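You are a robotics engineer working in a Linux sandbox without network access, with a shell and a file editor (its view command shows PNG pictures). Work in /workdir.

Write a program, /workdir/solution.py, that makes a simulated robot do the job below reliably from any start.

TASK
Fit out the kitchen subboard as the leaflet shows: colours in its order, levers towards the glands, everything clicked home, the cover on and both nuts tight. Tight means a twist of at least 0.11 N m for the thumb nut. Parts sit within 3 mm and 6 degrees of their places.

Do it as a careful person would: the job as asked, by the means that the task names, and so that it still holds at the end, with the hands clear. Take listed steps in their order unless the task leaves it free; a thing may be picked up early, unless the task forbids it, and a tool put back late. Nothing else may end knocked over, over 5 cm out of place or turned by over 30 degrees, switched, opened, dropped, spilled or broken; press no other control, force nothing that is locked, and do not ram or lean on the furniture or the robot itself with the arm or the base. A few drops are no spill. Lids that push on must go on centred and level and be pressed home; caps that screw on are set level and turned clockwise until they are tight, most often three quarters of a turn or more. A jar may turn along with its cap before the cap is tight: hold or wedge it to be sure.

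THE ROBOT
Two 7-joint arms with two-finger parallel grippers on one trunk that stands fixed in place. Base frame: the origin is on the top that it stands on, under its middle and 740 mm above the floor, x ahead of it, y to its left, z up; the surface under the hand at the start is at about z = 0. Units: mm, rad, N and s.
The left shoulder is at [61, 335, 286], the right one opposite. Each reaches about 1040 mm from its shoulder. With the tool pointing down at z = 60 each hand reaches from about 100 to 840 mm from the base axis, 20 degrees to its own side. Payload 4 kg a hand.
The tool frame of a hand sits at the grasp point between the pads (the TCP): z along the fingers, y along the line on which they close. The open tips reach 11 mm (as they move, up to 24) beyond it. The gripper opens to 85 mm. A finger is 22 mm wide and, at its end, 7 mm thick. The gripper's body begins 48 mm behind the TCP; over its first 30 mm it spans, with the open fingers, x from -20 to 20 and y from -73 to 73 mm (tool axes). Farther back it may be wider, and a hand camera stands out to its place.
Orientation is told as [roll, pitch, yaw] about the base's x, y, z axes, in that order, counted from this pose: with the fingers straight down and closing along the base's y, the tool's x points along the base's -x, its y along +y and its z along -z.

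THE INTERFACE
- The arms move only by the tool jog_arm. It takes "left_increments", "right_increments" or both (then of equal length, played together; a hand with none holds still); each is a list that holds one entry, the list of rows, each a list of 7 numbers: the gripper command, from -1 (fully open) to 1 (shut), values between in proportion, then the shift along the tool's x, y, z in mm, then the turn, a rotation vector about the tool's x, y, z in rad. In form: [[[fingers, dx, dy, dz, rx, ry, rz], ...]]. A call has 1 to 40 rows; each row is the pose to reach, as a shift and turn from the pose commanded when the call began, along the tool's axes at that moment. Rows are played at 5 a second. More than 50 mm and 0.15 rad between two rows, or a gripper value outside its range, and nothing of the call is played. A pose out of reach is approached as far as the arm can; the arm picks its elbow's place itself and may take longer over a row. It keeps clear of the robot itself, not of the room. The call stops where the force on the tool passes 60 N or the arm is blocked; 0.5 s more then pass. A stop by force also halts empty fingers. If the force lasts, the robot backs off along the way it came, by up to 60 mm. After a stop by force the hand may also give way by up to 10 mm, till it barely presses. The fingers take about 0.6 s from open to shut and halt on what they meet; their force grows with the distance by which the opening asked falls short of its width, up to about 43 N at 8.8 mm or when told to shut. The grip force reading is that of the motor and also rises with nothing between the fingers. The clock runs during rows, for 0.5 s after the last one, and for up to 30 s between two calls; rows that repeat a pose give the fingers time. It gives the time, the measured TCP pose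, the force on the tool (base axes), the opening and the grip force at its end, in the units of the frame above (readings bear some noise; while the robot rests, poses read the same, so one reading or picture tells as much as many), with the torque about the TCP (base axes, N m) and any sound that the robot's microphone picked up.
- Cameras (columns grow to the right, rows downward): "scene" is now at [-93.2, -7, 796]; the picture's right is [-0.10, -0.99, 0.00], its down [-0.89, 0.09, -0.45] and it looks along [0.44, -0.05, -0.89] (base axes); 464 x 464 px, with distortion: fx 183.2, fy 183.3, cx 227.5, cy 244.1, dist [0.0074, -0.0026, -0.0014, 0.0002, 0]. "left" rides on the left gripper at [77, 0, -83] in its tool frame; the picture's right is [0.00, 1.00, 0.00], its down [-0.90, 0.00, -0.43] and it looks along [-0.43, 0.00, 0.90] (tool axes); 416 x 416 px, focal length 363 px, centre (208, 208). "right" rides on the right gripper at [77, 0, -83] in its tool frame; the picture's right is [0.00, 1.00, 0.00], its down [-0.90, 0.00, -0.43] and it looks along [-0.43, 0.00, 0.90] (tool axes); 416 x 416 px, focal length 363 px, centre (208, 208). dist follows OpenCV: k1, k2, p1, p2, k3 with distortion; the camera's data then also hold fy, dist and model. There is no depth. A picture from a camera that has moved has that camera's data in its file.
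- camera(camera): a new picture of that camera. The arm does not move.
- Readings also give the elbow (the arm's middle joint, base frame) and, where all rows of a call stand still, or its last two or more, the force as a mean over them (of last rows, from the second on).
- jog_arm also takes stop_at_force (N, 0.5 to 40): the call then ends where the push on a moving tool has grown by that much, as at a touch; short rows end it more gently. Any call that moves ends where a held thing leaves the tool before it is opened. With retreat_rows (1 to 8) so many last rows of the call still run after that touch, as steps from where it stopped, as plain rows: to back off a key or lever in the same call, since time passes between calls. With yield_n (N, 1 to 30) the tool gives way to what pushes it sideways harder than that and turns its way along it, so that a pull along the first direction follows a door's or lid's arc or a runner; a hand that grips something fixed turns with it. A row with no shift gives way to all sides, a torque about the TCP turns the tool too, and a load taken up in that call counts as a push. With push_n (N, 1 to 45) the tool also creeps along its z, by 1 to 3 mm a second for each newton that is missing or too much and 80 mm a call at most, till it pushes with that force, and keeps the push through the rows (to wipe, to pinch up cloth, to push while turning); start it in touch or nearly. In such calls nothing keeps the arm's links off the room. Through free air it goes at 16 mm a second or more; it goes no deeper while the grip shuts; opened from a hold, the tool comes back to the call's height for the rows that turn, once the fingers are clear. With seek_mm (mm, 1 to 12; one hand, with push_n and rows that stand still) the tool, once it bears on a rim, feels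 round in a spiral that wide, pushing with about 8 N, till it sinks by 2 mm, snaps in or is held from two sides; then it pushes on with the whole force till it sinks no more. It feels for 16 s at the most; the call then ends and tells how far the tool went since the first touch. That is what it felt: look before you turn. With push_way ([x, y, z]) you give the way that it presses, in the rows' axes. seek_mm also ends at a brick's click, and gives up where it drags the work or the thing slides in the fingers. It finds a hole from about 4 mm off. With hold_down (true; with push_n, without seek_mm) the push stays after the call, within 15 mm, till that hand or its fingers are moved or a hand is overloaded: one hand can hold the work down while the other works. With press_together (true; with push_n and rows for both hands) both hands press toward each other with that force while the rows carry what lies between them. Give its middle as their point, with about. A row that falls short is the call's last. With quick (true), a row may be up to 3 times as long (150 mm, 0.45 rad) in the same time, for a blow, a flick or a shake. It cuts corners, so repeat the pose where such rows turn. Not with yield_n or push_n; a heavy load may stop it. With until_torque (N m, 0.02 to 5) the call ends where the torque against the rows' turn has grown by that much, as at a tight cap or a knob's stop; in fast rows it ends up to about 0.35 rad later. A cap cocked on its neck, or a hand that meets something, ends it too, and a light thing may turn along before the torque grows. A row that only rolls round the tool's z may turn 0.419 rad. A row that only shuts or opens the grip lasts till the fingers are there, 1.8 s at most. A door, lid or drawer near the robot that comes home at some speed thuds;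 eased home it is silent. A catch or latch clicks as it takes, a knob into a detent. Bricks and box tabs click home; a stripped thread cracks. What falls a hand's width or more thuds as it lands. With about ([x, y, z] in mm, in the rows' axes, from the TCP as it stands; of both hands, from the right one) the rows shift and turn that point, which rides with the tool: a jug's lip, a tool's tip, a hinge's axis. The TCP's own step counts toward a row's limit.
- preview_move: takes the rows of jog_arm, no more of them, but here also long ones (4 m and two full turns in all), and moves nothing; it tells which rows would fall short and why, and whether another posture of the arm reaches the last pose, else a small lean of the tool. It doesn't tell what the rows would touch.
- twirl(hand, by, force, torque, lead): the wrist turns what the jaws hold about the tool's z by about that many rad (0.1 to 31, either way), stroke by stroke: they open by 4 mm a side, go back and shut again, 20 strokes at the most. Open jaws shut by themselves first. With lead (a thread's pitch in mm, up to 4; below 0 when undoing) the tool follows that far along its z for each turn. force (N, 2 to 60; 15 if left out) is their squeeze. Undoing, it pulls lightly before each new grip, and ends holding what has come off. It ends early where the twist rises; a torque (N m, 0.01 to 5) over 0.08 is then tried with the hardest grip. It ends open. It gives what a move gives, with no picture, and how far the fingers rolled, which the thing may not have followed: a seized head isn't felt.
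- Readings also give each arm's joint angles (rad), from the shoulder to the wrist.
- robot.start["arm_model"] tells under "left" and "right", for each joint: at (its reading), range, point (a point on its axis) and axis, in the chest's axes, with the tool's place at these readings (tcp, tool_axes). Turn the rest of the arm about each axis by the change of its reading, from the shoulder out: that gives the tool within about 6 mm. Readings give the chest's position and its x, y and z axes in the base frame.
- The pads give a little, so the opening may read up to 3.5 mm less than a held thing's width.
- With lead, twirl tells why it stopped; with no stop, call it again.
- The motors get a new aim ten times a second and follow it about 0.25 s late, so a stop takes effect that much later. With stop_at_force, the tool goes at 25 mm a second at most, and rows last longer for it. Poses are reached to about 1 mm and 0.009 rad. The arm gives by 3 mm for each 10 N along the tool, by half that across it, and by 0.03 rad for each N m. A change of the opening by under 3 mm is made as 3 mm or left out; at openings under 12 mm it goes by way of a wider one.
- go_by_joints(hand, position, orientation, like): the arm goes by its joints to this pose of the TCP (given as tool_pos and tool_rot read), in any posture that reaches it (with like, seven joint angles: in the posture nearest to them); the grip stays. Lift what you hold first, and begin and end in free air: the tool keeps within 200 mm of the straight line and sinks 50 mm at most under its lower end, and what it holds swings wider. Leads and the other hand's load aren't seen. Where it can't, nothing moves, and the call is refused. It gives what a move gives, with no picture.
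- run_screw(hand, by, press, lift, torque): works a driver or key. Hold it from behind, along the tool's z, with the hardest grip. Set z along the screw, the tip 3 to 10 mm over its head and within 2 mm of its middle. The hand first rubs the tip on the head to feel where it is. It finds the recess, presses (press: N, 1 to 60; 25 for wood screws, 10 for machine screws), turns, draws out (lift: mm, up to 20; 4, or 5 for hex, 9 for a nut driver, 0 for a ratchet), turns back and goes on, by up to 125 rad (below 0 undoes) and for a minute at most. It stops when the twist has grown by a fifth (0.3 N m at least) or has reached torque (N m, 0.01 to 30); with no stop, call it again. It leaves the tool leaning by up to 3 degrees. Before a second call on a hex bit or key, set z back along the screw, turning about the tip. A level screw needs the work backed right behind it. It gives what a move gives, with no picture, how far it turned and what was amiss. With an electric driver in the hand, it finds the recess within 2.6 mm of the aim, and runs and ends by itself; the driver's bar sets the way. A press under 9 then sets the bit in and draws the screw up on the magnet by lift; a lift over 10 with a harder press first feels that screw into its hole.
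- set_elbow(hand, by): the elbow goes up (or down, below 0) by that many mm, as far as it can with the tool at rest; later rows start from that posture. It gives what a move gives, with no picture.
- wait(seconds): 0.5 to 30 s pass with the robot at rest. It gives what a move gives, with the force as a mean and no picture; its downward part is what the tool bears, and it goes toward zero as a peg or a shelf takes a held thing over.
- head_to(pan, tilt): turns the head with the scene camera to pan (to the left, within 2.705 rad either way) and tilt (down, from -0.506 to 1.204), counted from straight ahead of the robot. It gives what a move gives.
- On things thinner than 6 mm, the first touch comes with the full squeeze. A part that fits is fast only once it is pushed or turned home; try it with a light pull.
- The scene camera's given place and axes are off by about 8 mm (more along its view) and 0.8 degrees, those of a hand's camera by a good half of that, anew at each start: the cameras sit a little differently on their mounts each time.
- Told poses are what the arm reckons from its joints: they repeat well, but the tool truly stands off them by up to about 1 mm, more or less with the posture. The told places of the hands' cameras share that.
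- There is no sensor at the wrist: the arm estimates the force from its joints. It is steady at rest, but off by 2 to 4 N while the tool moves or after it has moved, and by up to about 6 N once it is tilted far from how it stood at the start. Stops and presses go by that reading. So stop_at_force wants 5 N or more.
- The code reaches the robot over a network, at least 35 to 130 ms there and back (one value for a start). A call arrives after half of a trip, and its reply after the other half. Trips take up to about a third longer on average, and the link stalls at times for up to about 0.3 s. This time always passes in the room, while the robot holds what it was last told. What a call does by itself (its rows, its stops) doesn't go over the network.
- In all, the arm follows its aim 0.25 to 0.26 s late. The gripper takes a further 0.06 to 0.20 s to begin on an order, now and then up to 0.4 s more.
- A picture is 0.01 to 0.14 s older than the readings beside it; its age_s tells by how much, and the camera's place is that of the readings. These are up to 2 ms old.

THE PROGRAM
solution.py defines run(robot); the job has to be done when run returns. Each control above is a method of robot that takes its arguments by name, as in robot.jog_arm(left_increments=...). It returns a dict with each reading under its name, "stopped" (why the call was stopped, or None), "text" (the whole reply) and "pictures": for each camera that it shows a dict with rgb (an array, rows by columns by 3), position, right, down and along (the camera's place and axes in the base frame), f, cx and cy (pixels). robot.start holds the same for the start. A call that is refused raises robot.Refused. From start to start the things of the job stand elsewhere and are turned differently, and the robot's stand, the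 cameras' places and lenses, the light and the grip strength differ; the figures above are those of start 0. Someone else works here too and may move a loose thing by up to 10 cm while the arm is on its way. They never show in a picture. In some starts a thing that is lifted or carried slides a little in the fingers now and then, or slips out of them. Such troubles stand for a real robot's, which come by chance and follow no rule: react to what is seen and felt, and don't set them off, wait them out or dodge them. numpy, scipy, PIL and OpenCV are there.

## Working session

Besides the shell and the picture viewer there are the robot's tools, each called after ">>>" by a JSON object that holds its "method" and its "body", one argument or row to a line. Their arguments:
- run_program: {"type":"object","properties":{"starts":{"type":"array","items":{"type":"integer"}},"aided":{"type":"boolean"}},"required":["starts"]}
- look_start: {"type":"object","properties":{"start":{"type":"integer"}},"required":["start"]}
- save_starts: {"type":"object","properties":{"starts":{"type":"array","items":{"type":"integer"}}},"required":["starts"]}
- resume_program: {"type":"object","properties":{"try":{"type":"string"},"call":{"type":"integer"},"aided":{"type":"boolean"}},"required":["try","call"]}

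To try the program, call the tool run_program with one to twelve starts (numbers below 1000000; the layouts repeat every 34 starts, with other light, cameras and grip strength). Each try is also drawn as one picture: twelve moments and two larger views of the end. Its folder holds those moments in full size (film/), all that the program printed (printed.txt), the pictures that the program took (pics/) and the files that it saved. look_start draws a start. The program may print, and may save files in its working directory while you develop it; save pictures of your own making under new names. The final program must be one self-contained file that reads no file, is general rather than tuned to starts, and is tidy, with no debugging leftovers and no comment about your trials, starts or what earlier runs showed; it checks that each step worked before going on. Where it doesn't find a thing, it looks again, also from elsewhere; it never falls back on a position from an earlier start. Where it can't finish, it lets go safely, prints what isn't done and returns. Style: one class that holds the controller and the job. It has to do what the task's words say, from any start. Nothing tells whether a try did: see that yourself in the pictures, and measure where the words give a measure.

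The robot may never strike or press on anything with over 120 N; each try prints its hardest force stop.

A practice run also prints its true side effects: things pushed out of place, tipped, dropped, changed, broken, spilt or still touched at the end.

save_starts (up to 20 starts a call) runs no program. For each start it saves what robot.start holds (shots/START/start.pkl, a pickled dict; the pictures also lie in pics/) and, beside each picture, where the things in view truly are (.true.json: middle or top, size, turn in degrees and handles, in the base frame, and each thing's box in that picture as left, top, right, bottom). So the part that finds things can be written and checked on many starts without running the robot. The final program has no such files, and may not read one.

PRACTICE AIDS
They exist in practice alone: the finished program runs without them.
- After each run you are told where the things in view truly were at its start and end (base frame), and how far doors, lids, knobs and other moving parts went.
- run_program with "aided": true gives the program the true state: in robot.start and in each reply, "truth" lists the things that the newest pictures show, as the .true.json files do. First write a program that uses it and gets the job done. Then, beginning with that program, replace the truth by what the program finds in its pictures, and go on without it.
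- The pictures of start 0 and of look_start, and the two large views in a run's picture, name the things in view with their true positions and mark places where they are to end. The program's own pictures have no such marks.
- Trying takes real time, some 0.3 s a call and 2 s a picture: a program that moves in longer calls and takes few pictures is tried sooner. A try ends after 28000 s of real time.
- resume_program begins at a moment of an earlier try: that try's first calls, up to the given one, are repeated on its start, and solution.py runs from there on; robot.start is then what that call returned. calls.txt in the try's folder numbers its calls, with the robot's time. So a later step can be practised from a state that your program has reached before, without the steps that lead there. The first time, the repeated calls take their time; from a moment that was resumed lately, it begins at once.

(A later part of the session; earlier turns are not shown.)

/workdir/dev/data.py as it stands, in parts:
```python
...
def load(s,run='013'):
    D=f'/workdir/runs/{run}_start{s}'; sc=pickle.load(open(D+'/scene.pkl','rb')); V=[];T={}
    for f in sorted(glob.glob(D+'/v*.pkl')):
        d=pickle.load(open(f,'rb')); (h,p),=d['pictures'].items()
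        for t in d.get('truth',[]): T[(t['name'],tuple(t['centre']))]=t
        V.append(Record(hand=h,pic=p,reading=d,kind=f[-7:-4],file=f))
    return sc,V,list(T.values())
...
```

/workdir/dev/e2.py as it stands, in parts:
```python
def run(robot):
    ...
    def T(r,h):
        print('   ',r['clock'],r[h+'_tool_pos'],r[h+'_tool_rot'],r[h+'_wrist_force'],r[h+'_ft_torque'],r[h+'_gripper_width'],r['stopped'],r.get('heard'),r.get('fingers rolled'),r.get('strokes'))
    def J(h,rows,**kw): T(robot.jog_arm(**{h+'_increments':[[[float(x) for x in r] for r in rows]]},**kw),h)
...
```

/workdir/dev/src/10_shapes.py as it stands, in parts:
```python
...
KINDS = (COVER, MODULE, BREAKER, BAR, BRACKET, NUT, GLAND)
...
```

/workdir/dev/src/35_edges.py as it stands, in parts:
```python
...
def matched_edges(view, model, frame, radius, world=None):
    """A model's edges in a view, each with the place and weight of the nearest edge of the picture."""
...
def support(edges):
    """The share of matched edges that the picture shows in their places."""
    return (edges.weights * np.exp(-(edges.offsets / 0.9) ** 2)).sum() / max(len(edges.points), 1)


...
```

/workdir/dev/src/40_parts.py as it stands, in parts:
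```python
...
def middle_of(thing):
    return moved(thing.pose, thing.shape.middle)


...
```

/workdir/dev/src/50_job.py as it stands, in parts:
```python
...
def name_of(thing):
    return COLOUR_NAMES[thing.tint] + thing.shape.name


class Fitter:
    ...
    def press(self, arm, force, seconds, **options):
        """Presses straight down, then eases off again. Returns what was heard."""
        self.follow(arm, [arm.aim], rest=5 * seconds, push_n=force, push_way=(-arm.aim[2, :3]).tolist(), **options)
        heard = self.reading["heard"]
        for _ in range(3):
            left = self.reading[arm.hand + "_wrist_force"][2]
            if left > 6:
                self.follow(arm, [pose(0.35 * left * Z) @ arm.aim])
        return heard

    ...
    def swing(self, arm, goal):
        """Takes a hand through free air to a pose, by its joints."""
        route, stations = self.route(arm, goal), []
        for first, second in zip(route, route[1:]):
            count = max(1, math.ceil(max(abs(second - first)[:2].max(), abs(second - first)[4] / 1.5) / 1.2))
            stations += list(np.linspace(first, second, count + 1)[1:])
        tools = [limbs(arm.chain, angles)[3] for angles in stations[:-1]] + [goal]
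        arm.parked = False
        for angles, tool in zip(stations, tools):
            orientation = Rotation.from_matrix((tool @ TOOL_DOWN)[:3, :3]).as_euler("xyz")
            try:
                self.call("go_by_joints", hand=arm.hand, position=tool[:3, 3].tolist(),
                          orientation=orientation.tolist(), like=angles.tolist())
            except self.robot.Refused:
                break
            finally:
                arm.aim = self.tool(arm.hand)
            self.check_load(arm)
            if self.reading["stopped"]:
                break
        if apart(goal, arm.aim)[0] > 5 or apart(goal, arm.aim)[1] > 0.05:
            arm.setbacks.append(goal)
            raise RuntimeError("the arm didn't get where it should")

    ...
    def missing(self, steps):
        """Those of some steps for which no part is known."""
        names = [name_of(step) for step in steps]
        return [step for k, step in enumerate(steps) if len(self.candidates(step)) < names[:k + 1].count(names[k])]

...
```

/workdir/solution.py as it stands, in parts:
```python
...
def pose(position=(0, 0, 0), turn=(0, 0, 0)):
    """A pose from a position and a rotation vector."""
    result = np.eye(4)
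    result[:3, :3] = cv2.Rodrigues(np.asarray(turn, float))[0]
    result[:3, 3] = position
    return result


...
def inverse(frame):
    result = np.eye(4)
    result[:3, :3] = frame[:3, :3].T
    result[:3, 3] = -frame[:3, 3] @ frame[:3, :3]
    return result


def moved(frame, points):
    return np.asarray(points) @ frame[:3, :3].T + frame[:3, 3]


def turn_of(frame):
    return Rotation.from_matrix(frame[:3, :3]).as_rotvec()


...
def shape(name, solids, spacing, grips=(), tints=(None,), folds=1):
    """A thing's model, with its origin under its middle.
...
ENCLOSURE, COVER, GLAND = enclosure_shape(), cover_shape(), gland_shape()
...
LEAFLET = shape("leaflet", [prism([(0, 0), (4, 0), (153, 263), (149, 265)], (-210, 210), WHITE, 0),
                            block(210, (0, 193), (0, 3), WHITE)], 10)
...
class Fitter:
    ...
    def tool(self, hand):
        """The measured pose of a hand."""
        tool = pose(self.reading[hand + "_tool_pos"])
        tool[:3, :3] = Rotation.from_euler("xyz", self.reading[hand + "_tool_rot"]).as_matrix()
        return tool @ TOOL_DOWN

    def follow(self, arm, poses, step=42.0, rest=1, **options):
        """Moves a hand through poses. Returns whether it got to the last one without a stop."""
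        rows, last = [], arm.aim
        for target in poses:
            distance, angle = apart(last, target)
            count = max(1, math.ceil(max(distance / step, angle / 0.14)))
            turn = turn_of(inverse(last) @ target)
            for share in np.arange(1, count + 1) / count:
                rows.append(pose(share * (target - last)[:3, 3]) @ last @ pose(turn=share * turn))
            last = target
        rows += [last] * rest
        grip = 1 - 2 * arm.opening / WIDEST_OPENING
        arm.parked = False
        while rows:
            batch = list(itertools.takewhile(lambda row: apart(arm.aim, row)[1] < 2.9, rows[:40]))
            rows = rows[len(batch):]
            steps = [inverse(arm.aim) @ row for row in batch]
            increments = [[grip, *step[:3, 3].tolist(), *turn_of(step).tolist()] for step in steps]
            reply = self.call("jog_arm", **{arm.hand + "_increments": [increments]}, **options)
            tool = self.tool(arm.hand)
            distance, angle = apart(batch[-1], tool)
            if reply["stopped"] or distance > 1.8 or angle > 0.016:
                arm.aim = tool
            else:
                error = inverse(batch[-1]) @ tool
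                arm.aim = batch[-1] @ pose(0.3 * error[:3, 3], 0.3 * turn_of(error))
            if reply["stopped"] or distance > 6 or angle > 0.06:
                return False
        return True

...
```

```bash
cd /workdir; cat dev/src/40_parts.py; cat dev/data.py dev/t_plan.py
```

```text
TABLE_CHROMA, GREY_CHROMA = (0.21, -0.31), (-0.19, 0.28)
# By paint: hue in degrees, saturation and lightness, then the spreads along, across and in lightness.
PALETTE = {TABLE: (-56, 0.34, -0.2, 0.05, 0.035, 0.5), WHITE: (-56, 0.02, 0.6, 0.06, 0.04, 0.3),
           GREY: (-56, 0.0, -0.1, 0.06, 0.04, 0.3), DARK: (-56, 0.03, -0.85, 0.08, 0.05, 0.35),
           BRASS: (-75, 0.65, -0.2, 0.15, 0.06, 0.45), RED: (-2, 0.85, -0.3, 0.25, 0.1, 0.5),
           GREEN: (-144, 0.7, -0.2, 0.2, 0.1, 0.5), BLUE: (124, 0.6, -0.1, 0.15, 0.1, 0.5),
           YELLOW: (-84, 0.85, 0.2, 0.3, 0.07, 0.45), ORANGE: (-56, 0.75, 0.1, 0.2, 0.07, 0.45)}
ALIKE = {WHITE: {WHITE: 1, GREY: 0.7}, GREY: {GREY: 1, WHITE: 0.6, DARK: 0.7}, DARK: {DARK: 1, GREY: 0.7},
         BRASS: {BRASS: 1, YELLOW: 1, ORANGE: 0.5}, YELLOW: {YELLOW: 1, BRASS: 1, ORANGE: 0.7}}


def tones_of(view, enclosure):
    """How much redder, bluer and lighter than grey each pixel is; the table is the reference."""
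    logs = np.log(cv2.GaussianBlur(np.float32(view.rgb), (0, 0), 0.6) + 8)
    image = np.dstack([logs[..., 0] - logs[..., 1], logs[..., 2] - logs[..., 1], logs.mean(2)])
    points = moved(enclosure, grid(np.arange(*TABLE_X, 6), np.arange(*TABLE_Y, 6), [0]))
    samples = looked_up(image, projected(view, points[in_sight(view, points)]))
    reference = np.float32([*TABLE_CHROMA, np.median(image[..., 2]) - 0.2])
    for reach in (0.17, 0.1, 0.06):
        near = np.linalg.norm(samples[:, :2] - reference[:2], axis=1) < reach
        if near.sum() > 60:
            reference = np.median(samples[near], 0)
    return image - reference - np.float32([*GREY_CHROMA, 0])


def paint_chances(tones):
    """For each paint, how well each pixel agrees with it."""
    red, blue, light = np.moveaxis(tones, 2, 0)
    odds = {}
    for paint, (hue, saturation, lightness, *spreads) in PALETTE.items():
        cosine, sine = math.cos(math.radians(hue)), math.sin(math.radians(hue))
        offsets = (cosine * red + sine * blue - saturation, cosine * blue - sine * red, light - lightness)
        squared = sum((offset / spread) ** 2 for offset, spread in zip(offsets, spreads))
        odds[paint] = (4 if paint == TABLE else 1) / math.prod(spreads) / (1 + squared / 6) ** 5
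    total = sum(odds.values())
    return {paint: sum(share * odds[other] for other, share in ALIKE.get(paint, {paint: 1}).items()) / total
            for paint in odds}


def prepare(view, enclosure):
    """Adds the maps that matching needs to a view; what it doesn't show counts as undecided."""
    hidden = view.robot < view.camera[2, 3] - 80
    hidden[[0, -1]] = hidden[:, [0, -1]] = True
    view.tones = tones_of(view, enclosure)
    view.chances = {paint: np.where(hidden, 0.5, chance) for paint, chance in paint_chances(view.tones).items()}
    view.responses = edge_responses(view, round(max(2, 2 * view.focal[0] / view.camera[2, 3])))
    view.responses[hidden] = 0.5


def resting(model, up):
    """The pose of a model that lies on the table, over the origin, with one of its axes up."""
    frame = pose(turn=np.cross(up, Z) * math.pi / 2 + (up[2] < 0) * math.pi * Y) @ pose(-model.middle)
    return pose(-moved(frame, model.outline)[:, 2].min() * Z) @ frame


def template_of(model, up):
    """What shows of a resting model from above, set out round a key spot of one paint."""
    frame, step = resting(model, up), model.spacing / 2
    steps = np.arange(-model.radius - 2, model.radius + 2, step)
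    above = grid(steps, steps, [200])
    distance, paints, _ = cast(placed(frame, model.body), above, -Z)
    tops, paints = above - distance[:, None] * Z, paints.reshape(len(steps), -1)
    depth = sum(step * cv2.distanceTransform(np.uint8(paints == paint), cv2.DIST_L2, 5)
                for paint in np.unique(paints) if paint not in (TABLE, OTHER)).ravel()
    paints = paints.ravel()
    key = np.argmax(depth * np.where(paints == TINT, 3, 1))
    patches = {}
    for paint in np.unique(paints[depth > 2.4]):
        inner = tops[(paints == paint) & (depth > 2.4)]
        patches[paint] = inner[np.random.default_rng(0).permutation(len(inner))[:40]]
    sky = Record(camera=pose(3000 * Z) @ TOOL_DOWN, focal=np.full(2, 3000.0), centre=np.full(2, 500.0),
                 size=np.full(2, 1000), robot=np.full((1, 1), np.inf))
    edges = shown_edges(sky, model, frame)
    some = slice(None, None, len(edges.points) // 70 + 1)
    shift = pose(tops[key] * (-1, -1, 0))
    half_turn = model.folds > 1 and abs(up[2]) > 0
    return Record(model=model, frame=shift @ frame, paint=paints[key], height=tops[key, 2], radius=depth[key],
                  patches={paint: moved(shift, points) for paint, points in patches.items()},
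                  edges=moved(shift @ frame, edges.points[some]), edge_count=len(edges.points),
                  usual=1.0 if up[2] > 0 or abs(up) @ (model.high - model.low) == min(model.high - model.low) else 0.85,
                  ways=np.c_[edges.normals[some, ::-1], np.zeros(len(edges.normals[some]))],
                  yaws=np.arange(0, math.tau / (model.folds if half_turn else 1), min(0.2, 5 / model.radius)))


TEMPLATES = [template_of(model, up) for model in KINDS for up in model.ups]


def chances_of(view, model, paint):
    return np.max([view.chances[tint] for tint in model.tints], 0) if paint == TINT else view.chances[paint]


def proposals(view, template, allowed, world):
    """Scores and poses at which a template's paints and edges match a view.

    allowed tells which of some points may belong to the thing.
    """
    model = template.model
    scale = view.focal[0] / max(view.camera[2, 3] - template.height, 100)
    size, stride = max(2, round(template.radius * scale)), max(2, round(1.3 * model.spacing * scale))
    keyed = cv2.blur(chances_of(view, model, template.paint), (size, size))[::stride, ::stride] > 0.55
    rays = rays_through(view, np.argwhere(keyed)[:, ::-1] * stride)
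    rays = rays[rays[:, 2] < -0.6]
    seeds = view.camera[:3, 3] + rays * (template.height - view.camera[2, 3]) / rays[:, 2:]
    seeds = seeds[allowed(seeds)]
    seeds = seeds[in_sight(view, seeds, world) & (gaps(world, seeds, 3) > 2)]
    places = np.c_[np.repeat(seeds[:, :2], len(template.yaws), 0), np.tile(template.yaws, len(seeds))]
    scores = np.ones(len(places))
    for paint, points in template.patches.items():
        pixels = laid_out(view, points[:12], places)
        scores *= (0.1 + looked_up(chances_of(view, model, paint), pixels).mean(1)) ** (1 / len(template.patches))
    keep = np.argsort(-scores + 0.02 * np.sin(np.arange(len(scores))))[:4000]
    keep = keep[scores[keep] > 0.55]
    places, scores = places[keep], scores[keep]
    pixels = laid_out(view, template.edges, places)
    along = laid_out(view, template.edges + template.ways, places) - pixels
    shown = looked_up(view.responses, pixels, edge_bin(along[..., ::-1] * (-1, 1)))
    scores *= shown.mean(1)
    found = []
    while len(found) < 12 and scores.max(initial=0) > 0.5:
        best = scores.argmax()
        found.append((scores[best], on_table(places[best]) @ template.frame))
        scores[np.linalg.norm(places[:, :2] - places[best, :2], axis=1) < 0.4 * model.radius] = 0
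    return found


def tint_of(model, redness, blueness):
    """The one of a model's tints that comes nearest to a colour."""
    if len(model.tints) == 1:
        return model.tints[0]
    if DARK in model.tints:
        return RED if redness + 0.6 * blueness > 0.25 else DARK
    hue = math.atan2(blueness, redness)
    return min(model.tints, key=lambda tint: abs(wrapped(math.radians(PALETTE[tint][0]) - hue)))


def likeness(views, template, frame, world):
    """How well a pose agrees with the pictures, from 0 to 1, and the tint that they show.

    Its edges and paints count, that there is nothing unexplained just outside its outline, and
    that no picture shows the bare table in its place.
    """
    model, carried = template.model, frame @ inverse(template.frame)
    everything = joined([placed(frame, model.body), world])
    total, weights, missing, tones = 0.0, 0.0, 0.0, []
    for view in views:
        tops = {paint: moved(carried, points) for paint, points in template.patches.items()}
        tops = {paint: projected(view, points[in_sight(view, points, everything)]) for paint, points in tops.items()}
        tops = {paint: pixels for paint, pixels in tops.items() if len(pixels) > len(template.patches[paint]) / 4}
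        if not tops:
            continue
        edges = matched_edges(view, model, frame, 2, world)
        weight = len(edges.points) / template.edge_count * 300 / math.dist(view.camera[:3, 3], frame[:3, 3])
        agreement = math.prod(0.1 + 0.9 * looked_up(chances_of(view, model, paint), pixels).mean()
                              for paint, pixels in tops.items()) ** (1 / len(tops))
        ring = (edges.pixels + 3 * edges.outward[:, None] * edges.normals)[edges.outward != 0]
        ring = ring[cast(everything, view.camera[:3, 3], rays_through(view, ring), 1.0)[0] > 1e5]
        bare = (looked_up(view.chances[TABLE], ring).sum() + 2) / (len(ring) + 2.5)
        total += weight * support(edges) * agreement * (0.3 + 0.7 * bare)
        weights += weight
        missing = max(missing, looked_up(view.chances[TABLE], np.vstack(list(tops.values()))).mean())
        if TINT in tops:
            tones.extend(looked_up(view.tones, tops[TINT]))
    tint = tint_of(model, *np.median(tones, 0)[:2]) if tones else None
    return total / (weights + 0.15) * min(1, 1.15 - missing), tint


def sighting(views, template, frame, world):
    """A thing fitted to the views that show it best."""
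    marks = moved(frame @ inverse(template.frame), np.vstack([points[:8] for points in template.patches.values()]))
    rays = [view.camera[:3, 3] - marks.mean(0) for view in views]
    merits = [in_sight(view, marks, world).mean() * ray[2] / (ray @ ray) for view, ray in zip(views, rays)]
    views = [views[k] for k in np.argsort(merits)[::-1][:5] if merits[k] > 0.25 * max(merits)]
    score, tint = 0.0, None
    if views:
        frame = fitted(views[:3], template.model, frame, world=world)
        if gaps(world, moved(frame, template.model.outline), 1).min() > -1.5:
            score, tint = likeness(views, template, frame, world)
    return Record(shape=template.model, template=template, pose=frame, tint=tint,
                  score=score * template.usual, fresh=True)


def middle_of(thing):
    return moved(thing.pose, thing.shape.middle)


def overlap(first, second):
    """Whether one of two things on the table would lie in, on or under the other."""
    if math.dist(middle_of(first), middle_of(second)) > first.shape.radius + second.shape.radius:
        return False
    return any(heights(placed(one.pose, one.shape.body), 
                       moved(two.pose, np.vstack([two.shape.outline, two.shape.body.centres])), -1.0).any()
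               for one, two in ((first, second), (second, first)))


def is_gone(view, thing, world):
    """Whether a view shows the bare table where a thing should be."""
    tops = moved(thing.pose @ inverse(thing.template.frame), np.vstack(list(thing.template.patches.values())))
    shown = tops[in_sight(view, tops, world)]
    return len(shown) > len(tops) / 2 and looked_up(view.chances[TABLE], projected(view, shown)).mean() > 0.65


def alike(first, second, distance):
    """Whether two guesses are much the same."""
    return (first.template is second.template and math.dist(first.pose[:3, 3], second.pose[:3, 3]) < distance
            and min(apart(first.pose @ turn, second.pose)[1] for turn in first.shape.symmetries) < 0.2)


def sightings(views, world, allowed, expected, least=0.33):
    """The things that the last of some views shows besides a known body, best first."""
    guesses = [Record(shape=thing.shape, template=thing.template, pose=thing.pose, promise=0.9) for thing in expected]
    guesses += [Record(shape=template.model, template=template, pose=frame, promise=score * template.usual)
                for template in TEMPLATES for score, frame in proposals(views[-1], template, allowed, world)]
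    tried, candidates = [], []
    for guess in sorted(guesses, key=lambda item: -item.promise):
        sure = [item for item in candidates if item.score > 0.4]
        if len(tried) < 150 and not any(alike(guess, other, 4) for other in tried) and not any(
                alike(guess, item, 9) or item.promise > guess.promise + 0.2 and overlap(item, guess) for item in sure):
            tried.append(guess)
            candidates.append(Record(promise=guess.promise, **vars(sighting(views, guess.template, guess.pose, world))))
    accepted = []
    while candidates := sorted((item for item in candidates if item.score > least / 2), key=lambda item: item.score):
        stale = [item for item in candidates if not item.fresh]
        best = candidates[-1]
        if not best.fresh or best.score < least and stale:
            vars(stale[-1]).update(vars(sighting(views, stale[-1].template, stale[-1].pose, world)))
        elif best.score < least:
            break
        else:
            accepted.append(best)
            world = joined([world, placed(best.pose, best.shape.body)])
            candidates = [item for item in candidates[:-1] if not overlap(item, best)]
            for item in candidates:
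                item.fresh &= math.dist(item.pose[:3, 3], best.pose[:3, 3]) > best.shape.radius + 110
    return accepted


import pickle,glob,json,os,sys,time
for _f in sorted(glob.glob('/workdir/dev/src/*.py')): exec(compile(open(_f).read(),_f,'exec'),globals())
np.set_printoptions(precision=2,suppress=True,linewidth=170)
STARTS=(1,2,5,6,8,9,10,12,13,15,17,18)
def load(s,run='013'):
    D=f'/workdir/runs/{run}_start{s}'; sc=pickle.load(open(D+'/scene.pkl','rb')); V=[];T={}
    for f in sorted(glob.glob(D+'/v*.pkl')):
        d=pickle.load(open(f,'rb')); (h,p),=d['pictures'].items()
        for t in d.get('truth',[]): T[(t['name'],tuple(t['centre']))]=t
        V.append(Record(hand=h,pic=p,reading=d,kind=f[-7:-4],file=f))
    return sc,V,list(T.values())
def save(im,f='/tmp/a.png'): cv2.imwrite(f,np.ascontiguousarray(im[...,::-1]))
def tiles(ims,cols):
    ims=list(ims)
    while len(ims)%cols: ims.append(ims[0]*0)
    return np.vstack([np.hstack(ims[k:k+cols]) for k in range(0,len(ims),cols)])
def tool_of(r,h):
    tool=pose(r[h+'_tool_pos']);tool[:3,:3]=Rotation.from_euler('xyz',r[h+'_tool_rot']).as_matrix();return tool@TOOL_DOWN
def mk(v,mount=None,bias=np.zeros(3)):
    w=view_of(v.pic); w.tool=pose(bias)@tool_of(v.reading,v.hand); w.hand=v.hand; w.file=v.file
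    w.mount=inverse(w.tool)@w.camera if mount is None else mount
    w.camera=w.tool@w.mount; w.colours=np.float32(w.rgb)@OPPONENTS.T
    bodies=[TRUNK]
    for h in SHOULDERS:
        t=tool_of(v.reading,h); hm=hand_model(round(min(85,v.reading[h+'_gripper_width'])))
        el=np.array(v.reading[h+'_elbow']); wr=t[:3,3]-HAND_LENGTH*t[:3,2]
        bodies+=[beam(SHOULDERS[h],el,55),beam(el,wr,50),placed(t,hm.fingers if h==v.hand else hm.body)]
    w.robot=depth_map(w,joined(bodies),3)
    return w
def drawn(view,items,S=2,world=None):
    im=cv2.resize((255*(view.rgb/255.)**.8).astype('uint8'),None,fx=S,fy=S,interpolation=cv2.INTER_CUBIC)
    for m,f,*c in items:
        for p in (shown_edges(view,m,f,world).pixels+.5)*S-.5: cv2.circle(im,(int(p[0]*16),int(p[1]*16)),12,c[0] if c else (255,0,255),-1,cv2.LINE_AA,4)
    return im
NAMES={'cable gland':(GLAND,None),'board cover':(COVER,None),'red main switch':(MODULE,RED),'black safety module':(MODULE,DARK),'green breaker':(BREAKER,GREEN),'blue breaker':(BREAKER,BLUE),'orange breaker':(BREAKER,ORANGE),'yellow breaker':(BREAKER,YELLOW),'end bracket':(BRACKET,None),'blue neutral bar':(BAR,BLUE),'green earth bar':(BAR,GREEN),'thumb nut':(NUT,None)}
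def scene(s):
    f='/tmp/scene%d.pk'%s
    if os.path.exists(f): return pickle.load(open(f,'rb'))
    sc,V,T=load(s); cal=pickle.load(open('/workdir/dev/cal.pk','rb'))[s]
    W=[mk(v,cal[v.hand][0]) for v in V]
    for w,v in zip(W,V): w.kind=v.kind
    r=(cal['left'][1],sc['leaf'],W,T); pickle.dump(r,open(f,'wb')); return r
BYNAME={m.name:m for m in KINDS}
def crop(w,items,c,half=40,S=400):
    p=np.clip(projected(w,np.array(c,float)).astype(int),half,415-half); k=S/(2*half)
    im=cv2.resize((255*(w.rgb/255.)**.7).astype('uint8')[p[1]-half:p[1]+half,p[0]-half:p[0]+half],(S,S),interpolation=cv2.INTER_CUBIC)
    for m,f in items:
        for q in (shown_edges(w,m,f).pixels+.5-(p-half))*k-.5: cv2.circle(im,(int(q[0]*16),int(q[1]*16)),14,(255,0,255),-1,cv2.LINE_AA,4)
    return im
def bestviews(W,c,n,world=None):
    c=np.array(c,float); return sorted([w for w in W if in_sight(w,c[None],world)[0] and within(w,projected(w,c),25)],key=lambda w:math.dist(w.camera[:3,3],c))[:n]
from data import *
class Fake:
    class Refused(Exception): pass
def fitter(s):
    r=Fake(); r.start=pickle.load(open(f'/workdir/shots/{s}/start.pkl','rb')); f=Fitter(r)
    enc,leaf,A=pickle.load(open(f'/workdir/dev/layout{s}.pk','rb'))
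    f.enclosure,f.leaflet=Record(shape=ENCLOSURE,pose=enc),Record(shape=LEAFLET,pose=leaf)
    f.loose=[Record(shape=BYNAME[n],tint=t,pose=p,score=sc) for n,t,p,sc in A if sc>.35]
    return f
def goto(f,arm,tool):
    r=f.route(arm,tool); q=r[-1]; sh,el,wr,t=limbs(arm.chain,q); arm.aim=tool
    f.reading.update({arm.hand+'_joint angles':q,arm.hand+'_elbow':el,arm.hand+'_tool_pos':tool[:3,3],arm.hand+'_tool_rot':Rotation.from_matrix((tool@TOOL_DOWN)[:3,:3]).as_euler('xyz')}); arm.parked=False
    return len(r)-2
tl=lambda t:round(math.degrees(math.acos(min(1,-t[2,2]))))
if __name__=='__main__':
  for s in map(int,sys.argv[1:]):
    f=fitter(s); out=[]; t00=time.time()
    f.swing=lambda arm,tool:goto(f,arm,tool)
    for a in f.arms:
        try: goto(f,a,drawn_in(a.hand,*bearing_of(a.hand,a.aim),height=380))
        except RuntimeError: out.append('INIT')
    while f.steps and ''.join(out).count('FAIL')<6:
        st=f.steps[0]; out.append(' '+str(20-len(f.steps)))
        for k in range(6):
            t0=time.time()
            try:
                m=f.plan(st); a=m.arm
                a.opening=85; f.travel(a,m.take.empty[-1]); goto(f,a,m.take.loaded[-1]); a.held=Record(shape=m.thing.shape,width=m.width,pose=inverse(m.grasp)); f.travel(a,m.put.loaded[-1]); a.held=None; goto(f,a,m.put.empty[-1])
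            except RuntimeError as e:
                out.append(f'FAIL({str(e)[:12]})'); 
                for a in f.arms: a.held=None
                if 'no clear' in str(e): continue
                break
            if not(m.step and m.cost<23): out.append(f"[{a.hand[0]}{'' if name_of(m.thing)==name_of(st) else 'NB'} w{m.width} {tl(m.take.tool)}>{tl(m.put.tool)} c{m.cost:.0f}"+(f" {time.time()-t0:.0f}s" if time.time()-t0>4 else '')+"]")
            if m.step: f.loose=[t for t in f.loose if t is not m.thing]; break
            m.thing.pose=pose(-2*Z)@m.put.frame
        f.seated.append(Record(shape=st.shape,tint=st.tint,pose=f.enclosure.pose@st.seat)); f.steps.pop(0)
    print('start',s,round(time.time()-t00),''.join(out),flush=True)
```

```bash
cd /workdir; cat dev/e4.py | head -60; ls runs/013_start1 | head -20; head -5 runs/013_start1/calls.txt; python3 - <<'E'
import pickle
d=pickle.load(open('/workdir/runs/013_start1/v00_cal.pkl','rb')) if 0 else None
import glob
f=sorted(glob.glob('/workdir/runs/013_start1/v*.pkl'))[0]
d=pickle.load(open(f,'rb'));print(d.keys());print(d['truth'][:3]);print(d['text'][:1500])
E
```

```text
import pickle,time
class Dbg(Fitter):
    n=0
    def call(self,control,**a):
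        r=super().call(control,**a); self.last=r; return r
    def shot(self,arm,tool,tag):
        ok=self.travel(arm,tool); st=posture(arm.hand,tool); stop=self.last['stopped']
        v=self.picture(arm)
        print(tag,arm.hand,ok,stop,self.reading['clock'],tool[:3,3].round(),np.round(apart(tool,self.tool(arm.hand)),3),'elbow',round(math.dist(st.elbow,self.reading[arm.hand+'_elbow'])),np.round(st.angles,1),np.round(self.reading[arm.hand+'_joint angles'],1),file=self.log,flush=True)
        pickle.dump({k:v for k,v in self.reading.items() if k!='text'},open('v%02d_%s.pkl'%(self.n,tag),'wb')); self.n+=1
        return v
def run(robot):
    t=time.time()
    f=Dbg(robot); f.log=open('log.txt','w'); f.find_enclosure()
    pickle.dump(dict(f.reading,enc=f.enclosure.pose,leaf=f.leaflet.pose),open('scene.pkl','wb'))
    lens=view_of(robot.start['pictures']['left'])
    plan=f.survey_poses(lens)
    for h in('right','left'):
        arm=f.arms[h]
        for tool in f.calibration_poses(arm): f.shot(arm,tool,'cal')
        for tool in f.in_order(arm,plan[h]): f.shot(arm,tool,'sur')
    print('views',f.n,'real',round(time.time()-t))
calls.txt
film
film.png
log.txt
pics
printed.txt
scene.pkl
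solution.py
v00_cal.pkl
v01_cal.pkl
v02_cal.pkl
v03_cal.pkl
v04_cal.pkl
v05_cal.pkl
v06_cal.pkl
v07_sur.pkl
v08_sur.pkl
v09_sur.pkl
v10_sur.pkl
v11_sur.pkl
1 1.8 s jog_arm
2 3.9 s jog_arm
3 4.0 s camera
4 12.3 s jog_arm
5 15.6 s jog_arm
dict_keys(['stopped', 'clock', 'left_tool_pos', 'left_tool_rot', 'left_wrist_force', 'left_ft_torque', 'left_gripper_width', 'left_grip_force', 'left_joint angles', 'left_elbow', 'right_tool_pos', 'right_tool_rot', 'right_wrist_force', 'right_ft_torque', 'right_gripper_width', 'right_grip_force', 'right_joint angles', 'right_elbow', 'chest position', 'chest axes', 'head pan, tilt', 'truth', 'pictures', 'arm_model', "left joints allow a turn about the tool's z of", 'heard', "right joints allow a turn about the tool's z of", 'taken', 'left_mean force', 'right_mean force'])
[{'name': 'cable gland', 'centre': [183.0, 2.0, 10.0], 'size': [28.0, 11.0, 20.0], 'yaw': 79.0, 'tilt': 0, 'foot_top_z': [0.0, 20.0]}, {'name': 'cable gland', 'centre': [210.0, 104.0, 10.0], 'size': [28.0, 11.0, 20.0], 'yaw': 125.0, 'tilt': 0, 'foot_top_z': [0.0, 20.0]}, {'name': 'cable gland', 'centre': [152.0, -188.0, 10.0], 'size': [28.0, 11.0, 20.0], 'yaw': 50.0, 'tilt': 0, 'foot_top_z': [0.0, 20.0]}]Traceback (most recent call last):
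  File "<stdin>", line 5, in <module>
KeyError: 'text'
```

```bash
cd /workdir; cat > dev/tail.py <<'E'


import pickle, time, traceback, os
STATICS = [ENCLOSURE, LEAFLET, *KINDS, *TEMPLATES]
class Pk(pickle.Pickler):
    def persistent_id(self, o):
        if isinstance(o, Record):
            for k, s in enumerate(STATICS):
                if o is s: return k
class Un(pickle.Unpickler):
    def persistent_load(self, k): return STATICS[k]
def r1(v, n=1): return np.round(np.array(v, float), n).tolist()
def told(t):
    m = middle_of(t); return f"{name_of(t)}@{r1(m)} yaw{math.degrees(math.atan2(t.pose[1,0],t.pose[0,0])):.0f} up{r1(t.pose[2,:3],0)} s{getattr(t,'score',0):.2f}"
class Dbg(Fitter):
    n = 0; shots = 0; trouble = 0
    def say(self, *a):
        with open('log.txt', 'a') as f: print(*a, file=f)
    def call(self, control, **a):
        try: r = super().call(control, **a)
        except self.robot.Refused as e:
            self.say('   REFUSED', control, str(e)[:300]); raise
        self.n += 1
        h = a.get('hand') or ('left' if 'left_increments' in a else 'right' if 'right_increments' in a else None)
        if h:
            o = {k: (r1(v) if isinstance(v, list) else v) for k, v in a.items() if 'incr' not in k and k not in ('hand', 'like', 'orientation', 'position', 'push_way')}
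            if 'like' in a: o['dq'] = round(float(abs(np.array(a['like']) - r[h + '_joint angles']).max()), 2)
            rows = a.get(h + '_increments', [[]])[0]
            self.say(f"   {self.n} t{r['clock']:.0f} {h[0]} {control[:3]}", f"{len(rows)}r {r1(rows[-1][1:4])}" if rows else '', o or '', '->', r1(r[h + '_tool_pos']), 'F', r1(r[h + '_wrist_force'], 0), 'w', r[h + '_gripper_width'],
                     *[f"{k}={r[k]}" for k in ('stopped', 'heard', 'fingers rolled') if r.get(k)])
            if 'seek_mm' in a: self.say('     ', r['text'][:300].replace('\n', ' | '))
        return r
    def picture(self, arm):
        v = super().picture(arm)
        d = {k: x for k, x in self.reading.items() if k not in ('text', 'arm_model')}
        d['mount'] = arm.mount; d['held'] = arm.held; d['loose'] = self.loose; d['seated'] = self.seated; d['enc'] = self.enclosure; d['leaf'] = self.leaflet
        with open(f'v{self.n:04d}.pkl', 'wb') as f: Pk(f).dump(d)
        self.say(f'   {self.n} picture', arm.hand); self.shots += 1
        return v
    def checkpoint(self):
        with open(f'state{self.n:04d}.pkl', 'wb') as f: Pk(f).dump({k: v for k, v in vars(self).items() if k not in ('robot', 't0')})
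    def survey(self):
        if self.cells is None:
            super().survey()
            self.say('SURVEY', self.reading['clock'], 'pictures', self.shots, 'cpu', round(time.process_time()), 'enc', r1(self.enclosure.pose[:3, 3]), 'missing', [name_of(s) for s in self.missing(self.steps)])
            for t in self.loose: self.say('  ', told(t))
    def attempt(self, step):
        self.checkpoint()
        self.say(f'ATTEMPT call {self.n} step {20 - len(self.steps)} {name_of(step)} t{self.reading["clock"]:.0f} cpu {time.process_time():.0f}')
        if UNTIL and 20 - len(self.steps) > UNTIL: raise KeyboardInterrupt
        super().attempt(step)
    def pick(self, m):
        tl = lambda t: round(math.degrees(math.acos(min(1, -t[2, 2]))))
        self.say(' PICK', m.arm.hand, told(m.thing), f'w{m.width} tilt {tl(m.take.tool)}>{tl(m.put.tool)} cost {m.cost:.0f} open {m.take.opening}', 'SEAT' if m.step else f'to {r1(m.put.frame[:3,3],0)}')
        super().pick(m)
    def take_stock(self, views, doubted=None):
        before = list(self.loose); super().take_stock(views, doubted)
        if self.cells is not None and len(views) == 1:
            for t in self.loose:
                near = [o for o in before if o.shape is t.shape and math.dist(middle_of(o), middle_of(t)) < 15]
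                if not near: self.say('    new', told(t))
                elif near[0] is doubted: self.say('    again', told(t), 'shift', r1(middle_of(t) - middle_of(near[0])))
            for o in before:
                if not any(o.shape is t.shape and math.dist(middle_of(o), middle_of(t)) < 15 for t in self.loose): self.say('    lost', told(o))
    def measure(self, arm):
        before = arm.held.pose; v = super().measure(arm); h = arm.held
        d = h.pose @ inverse(before)
        self.say('    measure shift', r1(moved(h.pose, h.shape.middle) - moved(before, h.shape.middle), 2), 'turn', r1(np.degrees(turn_of(d))), 'support', round(support(matched_edges(v, h.shape, v.tool @ h.pose, 2)), 2))
        return v
    def enclosure_in(self, view, things):
        e = super().enclosure_in(view, things); d = inverse(self.enclosure.pose) @ e
        self.say('    enclosure', r1(d[:3, 3], 2), r1(np.degrees(turn_of(d)), 2)); return e
    def height_over(self, arm, frame):
        h = super().height_over(arm, frame); d = inverse(frame) @ self.tool(arm.hand) @ arm.held.pose
        self.say('    over', r1(d[:3, 3], 2), r1(np.degrees(turn_of(d)))); return h
    def note(self, trouble):
        self.say('TROUBLE', trouble); self.trouble += 1
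def run(robot):
    t = time.time()
    if RESUME:
        f = Dbg.__new__(Dbg); f.robot = robot
        vars(f).update(Un(open(RESUME, 'rb')).load()); f.reading.update(robot.start)
        exec(PATCH)
    else: f = Dbg(robot)
    try: f.run()
    except KeyboardInterrupt: pass
    except Exception: f.say(traceback.format_exc()); print(traceback.format_exc()[-500:])
    f.checkpoint()
    print('left', len(f.steps), 'troubles', f.trouble, 'calls', f.n, 'pictures', f.shots, 'real', round(time.time() - t), 'cpu', round(time.process_time()))
E
cat > build.sh <<'E'
#!/bin/bash
# usage: build.sh [until_step] [resume_state] [patch]
cd /workdir; cat dev/src/*.py dev/tail.py > solution.py
printf 'UNTIL = %s\nRESUME = "%s"\nPATCH = """%s"""\n' "${1:-0}" "${2:+/workdir/$2}" "$3" >> solution.py
python3 -c "import ast;ast.parse(open('/workdir/solution.py').read())"
E
chmod +x build.sh; ./build.sh 7; cd /tmp && time python3 -c "exec(open('/workdir/solution.py').read())"
```

```text
real	0m1.983s
user	0m2.167s
sys	0m0.072s
```

>>> {"method": "run_program", "body": {
  "starts": [0,1,2,3,4,5],
  "aided": true
}}

```text
start 0: the program ran to its end; ended at 3824 s after 1290 calls; force stops 0; side effects: none; picture: runs/014_start0/film.png
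truly, at the start (base frame, mm): cable gland middle [147.0, -184.0, 10.0], turned -92.0 degrees; board cover middle [398.0, -449.0, 23.0], turned 4.0 degrees; red main switch middle [375.0, 322.0, 38.0], turned -90.0 degrees; black safety module middle [243.0, 367.0, 18.0], turned 101.0 degrees; green breaker middle [347.0, 216.0, 38.0], turned -102.0 degrees; green breaker middle [163.0, 143.0, 38.0], turned -78.0 degrees; blue breaker middle [396.0, 87.0, 38.0], turned -99.0 degrees; blue breaker middle [178.0, 263.0, 38.0], turned -108.0 degrees; blue breaker middle [406.0, 136.0, 38.0], turned -80.0 degrees; orange breaker middle [139.0, -32.0, 38.0], turned -89.0 degrees; yellow breaker middle [275.0, 164.0, 38.0], turned -93.0 degrees; yellow breaker middle [156.0, 84.0, 38.0], turned -102.0 degrees; end bracket middle [629.0, 242.0, 5.0], turned 102.0 degrees; blue neutral bar middle [444.0, 383.0, 7.0], turned -169.0 degrees; green earth bar middle [523.0, 241.0, 7.0], turned 37.0 degrees; thumb nut middle [60.0, -101.0, 8.0], turned 38.0 degrees
truly, at the end (base frame, mm): cable gland middle [201.0, -216.0, 10.0], turned 137.0 degrees; cable gland middle [147.0, -184.0, 10.0], turned -92.0 degrees; board cover middle [398.0, -449.0, 23.0], turned 4.0 degrees; red main switch middle [375.0, 322.0, 38.0], turned -90.0 degrees; black safety module middle [243.0, 367.0, 18.0], turned 101.0 degrees; green breaker middle [347.0, 216.0, 38.0], turned -102.0 degrees; green breaker middle [163.0, 143.0, 38.0], turned -78.0 degrees; blue breaker middle [396.0, 87.0, 38.0], turned -99.0 degrees; blue breaker middle [178.0, 263.0, 38.0], turned -108.0 degrees; blue breaker middle [406.0, 136.0, 38.0], turned -80.0 degrees; orange breaker middle [139.0, -32.0, 38.0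], turned -89.0 degrees; yellow breaker middle [275.0, 164.0, 38.0], turned -93.0 degrees; yellow breaker middle [156.0, 84.0, 38.0], turned -102.0 degrees; end bracket middle [629.0, 242.0, 5.0], turned 102.0 degrees; blue neutral bar middle [146.0, -441.0, 11.0], turned -30.0 degrees; green earth bar middle [523.0, 241.0, 7.0], turned 37.0 degrees
Stopped: the blue bar couldn't be fitted. Not done: blue bar, green bar, gland, gland, gland, gland, red module, black module, green breaker, green breaker, blue breaker, blue breaker, blue breaker, orange breaker, yellow breaker, yellow breaker, end bracket, cover, thumb nut, thumb nut.
left 20 troubles 13 calls 1283 pictures 503 real 4177 cpu 1382

start 1: the program ran to its end; ended at 3265 s after 1075 calls; force stops 0; side effects: none; picture: runs/014_start1/film.png
truly, at the start (base frame, mm): cable gland middle [183.0, 2.0, 10.0], turned 79.0 degrees; cable gland middle [210.0, 104.0, 10.0], turned 125.0 degrees; cable gland middle [152.0, -188.0, 10.0], turned 50.0 degrees; cable gland middle [116.0, 93.0, 10.0], turned 38.0 degrees; board cover middle [291.0, -455.0, 23.0], turned -24.0 degrees; red main switch middle [616.0, 257.0, 18.0], turned 165.0 degrees; black safety module middle [368.0, 384.0, 18.0], turned 132.0 degrees; green breaker middle [341.0, 210.0, 38.0], turned -90.0 degrees; green breaker middle [230.0, 162.0, 38.0], turned -90.0 degrees; blue breaker middle [424.0, 121.0, 38.0], turned -94.0 degrees; blue breaker middle [127.0, 195.0, 38.0], turned -89.0 degrees; blue breaker middle [461.0, 171.0, 38.0], turned -82.0 degrees; orange breaker middle [299.0, 113.0, 38.0], turned -99.0 degrees; yellow breaker middle [231.0, 260.0, 38.0], turned -106.0 degrees; yellow breaker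 middle [239.0, 201.0, 38.0], turned -83.0 degrees; end bracket middle [30.0, 141.0, 5.0], turned 123.0 degrees
truly, at the end (base frame, mm): cable gland middle [183.0, 2.0, 10.0], turned 79.0 degrees; cable gland middle [210.0, 104.0, 10.0], turned 125.0 degrees; cable gland middle [152.0, -188.0, 10.0], turned 50.0 degrees; cable gland middle [116.0, 93.0, 10.0], turned 38.0 degrees; board cover middle [291.0, -455.0, 23.0], turned -24.0 degrees; red main switch middle [616.0, 257.0, 18.0], turned 165.0 degrees; black safety module middle [368.0, 384.0, 18.0], turned 132.0 degrees; green breaker middle [341.0, 210.0, 38.0], turned -90.0 degrees; green breaker middle [230.0, 162.0, 38.0], turned -90.0 degrees; blue breaker middle [424.0, 121.0, 38.0], turned -94.0 degrees; blue breaker middle [127.0, 195.0, 38.0], turned -89.0 degrees; blue breaker middle [461.0, 171.0, 38.0], turned -82.0 degrees; orange breaker middle [299.0, 113.0, 38.0], turned -99.0 degrees; yellow breaker middle [231.0, 260.0, 38.0], turned -106.0 degrees; yellow breaker middle [239.0, 201.0, 38.0], turned -83.0 degrees; end bracket middle [30.0, 141.0, 5.0], turned 123.0 degrees
Stopped: the blue bar couldn't be fitted. Not done: blue bar, green bar, gland, gland, gland, gland, red module, black module, green breaker, green breaker, blue breaker, blue breaker, blue breaker, orange breaker, yellow breaker, yellow breaker, end bracket, cover, thumb nut, thumb nut.
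left 20 troubles 13 calls 1074 pictures 427 real 3574 cpu 1178

start 2: the program ran to its end; ended at 3308 s after 1126 calls; force stops 0; side effects: none; picture: runs/014_start2/film.png
truly, at the start (base frame, mm): cable gland middle [432.0, -222.0, 10.0], turned -38.0 degrees; cable gland middle [181.0, -232.0, 10.0], turned 150.0 degrees; cable gland middle [237.0, -320.0, 10.0], turned -134.0 degrees; cable gland middle [403.0, -368.0, 10.0], turned 18.0 degrees; board cover middle [238.0, -529.0, 23.0], turned -162.0 degrees; red main switch middle [187.0, 353.0, 18.0], turned -26.0 degrees; black safety module middle [82.0, 131.0, 18.0], turned 52.0 degrees; green breaker middle [348.0, 219.0, 38.0], turned -87.0 degrees; green breaker middle [238.0, 143.0, 38.0], turned -79.0 degrees; blue breaker middle [351.0, 115.0, 38.0], turned -90.0 degrees; blue breaker middle [192.0, 251.0, 38.0], turned -98.0 degrees; blue breaker middle [367.0, 171.0, 38.0], turned -100.0 degrees; orange breaker middle [109.0, 6.0, 38.0], turned -68.0 degrees; yellow breaker middle [354.0, 280.0, 38.0], turned -92.0 degrees; yellow breaker middle [222.0, 200.0, 38.0], turned -82.0 degrees; end bracket middle [466.0, 79.0, 5.0], turned -168.0 degrees
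truly, at the end (base frame, mm): cable gland middle [181.0, -232.0, 10.0], turned 150.0 degrees; cable gland middle [237.0, -320.0, 10.0], turned -134.0 degrees; cable gland middle [403.0, -368.0, 10.0], turned 18.0 degrees; board cover middle [238.0, -529.0, 23.0], turned -162.0 degrees; red main switch middle [187.0, 353.0, 18.0], turned -26.0 degrees; black safety module middle [82.0, 131.0, 18.0], turned 52.0 degrees; green breaker middle [348.0, 219.0, 38.0], turned -87.0 degrees; green breaker middle [238.0, 143.0, 38.0], turned -79.0 degrees; blue breaker middle [351.0, 115.0, 38.0], turned -90.0 degrees; blue breaker middle [192.0, 251.0, 38.0], turned -98.0 degrees; blue breaker middle [367.0, 171.0, 38.0], turned -100.0 degrees; orange breaker middle [109.0, 6.0, 38.0], turned -68.0 degrees; yellow breaker middle [354.0, 280.0, 38.0], turned -92.0 degrees; yellow breaker middle [222.0, 200.0, 38.0], turned -82.0 degrees; end bracket middle [466.0, 79.0, 5.0], turned -168.0 degrees; blue neutral bar middle [467.0, -41.0, 11.0], turned 90.0 degrees
Stopped: the blue bar couldn't be fitted. Not done: blue bar, green bar, gland, gland, gland, gland, red module, black module, green breaker, green breaker, blue breaker, blue breaker, blue breaker, orange breaker, yellow breaker, yellow breaker, end bracket, cover, thumb nut, thumb nut.
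left 20 troubles 13 calls 1122 pictures 470 real 3805 cpu 1380

start 3: the program ran to its end; ended at 3688 s after 1279 calls; force stops 0; side effects: none; picture: runs/014_start3/film.png
truly, at the start (base frame, mm): cable gland middle [193.0, -70.0, 10.0], turned 58.0 degrees; cable gland middle [377.0, -218.0, 10.0], turned 64.0 degrees; cable gland middle [428.0, 108.0, 10.0], turned -69.0 degrees; cable gland middle [229.0, -244.0, 10.0], turned -7.0 degrees; board cover middle [385.0, -439.0, 23.0], turned 169.0 degrees; red main switch middle [420.0, 493.0, 18.0], turned -126.0 degrees; green breaker middle [344.0, 310.0, 38.0], turned -91.0 degrees; green breaker middle [120.0, 188.0, 38.0], turned -55.0 degrees; blue breaker middle [347.0, 202.0, 38.0], turned -84.0 degrees; blue breaker middle [198.0, 382.0, 38.0], turned -106.0 degrees; blue breaker middle [336.0, 248.0, 38.0], turned -98.0 degrees; orange breaker middle [146.0, 93.0, 38.0], turned -99.0 degrees; yellow breaker middle [370.0, 361.0, 38.0], turned -115.0 degrees; yellow breaker middle [168.0, 284.0, 38.0], turned -77.0 degrees; end bracket middle [559.0, 293.0, 5.0], turned 78.0 degrees; blue neutral bar middle [572.0, 397.0, 7.0], turned -163.0 degrees
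truly, at the end (base frame, mm): cable gland middle [193.0, -70.0, 10.0], turned 58.0 degrees; cable gland middle [377.0, -218.0, 10.0], turned 64.0 degrees; cable gland middle [229.0, -244.0, 10.0], turned -7.0 degrees; board cover middle [385.0, -439.0, 23.0], turned 169.0 degrees; red main switch middle [420.0, 493.0, 18.0], turned -126.0 degrees; black safety module middle [173.0, 501.0, 18.0], turned -17.0 degrees; green breaker middle [344.0, 310.0, 38.0], turned -91.0 degrees; green breaker middle [120.0, 188.0, 38.0], turned -55.0 degrees; blue breaker middle [347.0, 202.0, 38.0], turned -84.0 degrees; blue breaker middle [198.0, 382.0, 38.0], turned -106.0 degrees; blue breaker middle [336.0, 248.0, 38.0], turned -98.0 degrees; orange breaker middle [146.0, 93.0, 38.0], turned -99.0 degrees; yellow breaker middle [370.0, 361.0, 38.0], turned -115.0 degrees; yellow breaker middle [168.0, 284.0, 38.0], turned -77.0 degrees; end bracket middle [559.0, 293.0, 5.0], turned 78.0 degrees; blue neutral bar middle [467.0, -261.0, 11.0], turned 91.0 degrees
Stopped: the blue bar couldn't be fitted. Not done: blue bar, green bar, gland, gland, gland, gland, red module, black module, green breaker, green breaker, blue breaker, blue breaker, blue breaker, orange breaker, yellow breaker, yellow breaker, end bracket, cover, thumb nut, thumb nut.
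left 20 troubles 13 calls 1275 pictures 512 real 4236 cpu 1513

start 4: the program ran to its end; ended at 195 s after 58 calls; force stops 0; side effects: none; picture: runs/014_start4/film.png
truly, at the start (base frame, mm): cable gland middle [393.0, 115.0, 10.0], turned 107.0 degrees; cable gland middle [-21.0, 230.0, 10.0], turned 132.0 degrees; cable gland middle [182.0, -262.0, 10.0], turned 111.0 degrees; board cover middle [284.0, -513.0, 23.0], turned -66.0 degrees; red main switch middle [481.0, 301.0, 18.0], turned 166.0 degrees; black safety module middle [483.0, 436.0, 18.0], turned -146.0 degrees; green breaker middle [364.0, 256.0, 38.0], turned -76.0 degrees; green breaker middle [144.0, 204.0, 38.0], turned -104.0 degrees; blue breaker middle [317.0, 155.0, 38.0], turned -80.0 degrees; blue breaker middle [197.0, 332.0, 38.0], turned -99.0 degrees; blue breaker middle [273.0, 208.0, 38.0], turned -88.0 degrees; orange breaker middle [100.0, 135.0, 38.0], turned -99.0 degrees; yellow breaker middle [312.0, 305.0, 38.0], turned -84.0 degrees; yellow breaker middle [201.0, 253.0, 38.0], turned -98.0 degrees; end bracket middle [96.0, 18.0, 5.0], turned 159.0 degrees; blue neutral bar middle [235.0, 412.0, 7.0], turned -20.0 degrees
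truly, at the end (base frame, mm): cable gland middle [393.0, 115.0, 10.0], turned 107.0 degrees; cable gland middle [-21.0, 230.0, 10.0], turned 132.0 degrees; cable gland middle [182.0, -262.0, 10.0], turned 111.0 degrees; board cover middle [284.0, -513.0, 23.0], turned -66.0 degrees; green breaker middle [144.0, 204.0, 38.0], turned -104.0 degrees; blue breaker middle [317.0, 155.0, 38.0], turned -80.0 degrees; blue breaker middle [197.0, 332.0, 38.0], turned -99.0 degrees; orange breaker middle [100.0, 135.0, 38.0], turned -99.0 degrees; yellow breaker middle [201.0, 253.0, 38.0], turned -98.0 degrees; end bracket middle [96.0, 18.0, 5.0], turned 159.0 degrees; blue neutral bar middle [235.0, 412.0, 7.0], turned -20.0 degrees; green earth bar middle [540.0, 192.0, 7.0], turned 16.0 degrees; thumb nut middle [109.0, -119.0, 8.0], turned -156.0 degrees
Stopped: the blue bar couldn't be fitted. Not done: blue bar, green bar, gland, gland, gland, gland, red module, black module, green breaker, green breaker, blue breaker, blue breaker, blue breaker, orange breaker, yellow breaker, yellow breaker, end bracket, cover, thumb nut, thumb nut.
left 20 troubles 14 calls 58 pictures 22 real 349 cpu 131

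start 5: the program did not end by itself; ended at 528 s after 179 calls; force stops 0; side effects: none; picture: runs/014_start5/film.png
truly, at the start (base frame, mm): cable gland middle [161.0, -44.0, 10.0], turned -76.0 degrees; cable gland middle [228.0, -384.0, 10.0], turned -131.0 degrees; cable gland middle [106.0, -62.0, 10.0], turned -93.0 degrees; cable gland middle [491.0, -266.0, 10.0], turned 143.0 degrees; board cover middle [449.0, -522.0, 23.0], turned 109.0 degrees; red main switch middle [542.0, 407.0, 18.0], turned -112.0 degrees; black safety module middle [81.0, 219.0, 18.0], turned 169.0 degrees; green breaker middle [360.0, 210.0, 38.0], turned -85.0 degrees; green breaker middle [130.0, 126.0, 38.0], turned -90.0 degrees; blue breaker middle [359.0, 93.0, 38.0], turned -94.0 degrees; blue breaker middle [252.0, 279.0, 38.0], turned -126.0 degrees; blue breaker middle [322.0, 149.0, 38.0], turned -71.0 degrees; orange breaker middle [255.0, 82.0, 38.0], turned -94.0 degrees; yellow breaker middle [356.0, 295.0, 38.0], turned -74.0 degrees; yellow breaker middle [194.0, 180.0, 38.0], turned -78.0 degrees; end bracket middle [570.0, 272.0, 5.0], turned -156.0 degrees
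truly, at the end (base frame, mm): cable gland middle [161.0, -44.0, 10.0], turned -76.0 degrees; cable gland middle [228.0, -384.0, 10.0], turned -131.0 degrees; cable gland middle [106.0, -62.0, 10.0], turned -93.0 degrees; cable gland middle [491.0, -266.0, 10.0], turned 143.0 degrees; board cover middle [449.0, -522.0, 23.0], turned 109.0 degrees; red main switch middle [542.0, 407.0, 18.0], turned -112.0 degrees; black safety module middle [81.0, 219.0, 18.0], turned 169.0 degrees; green breaker middle [360.0, 210.0, 38.0], turned -85.0 degrees; green breaker middle [130.0, 126.0, 38.0], turned -90.0 degrees; blue breaker middle [359.0, 93.0, 38.0], turned -94.0 degrees; blue breaker middle [252.0, 279.0, 38.0], turned -126.0 degrees; blue breaker middle [322.0, 149.0, 38.0], turned -71.0 degrees; orange breaker middle [255.0, 82.0, 38.0], turned -94.0 degrees; yellow breaker middle [356.0, 295.0, 38.0], turned -74.0 degrees; yellow breaker middle [194.0, 180.0, 38.0], turned -78.0 degrees; end bracket middle [570.0, 272.0, 5.0], turned -156.0 degrees
```

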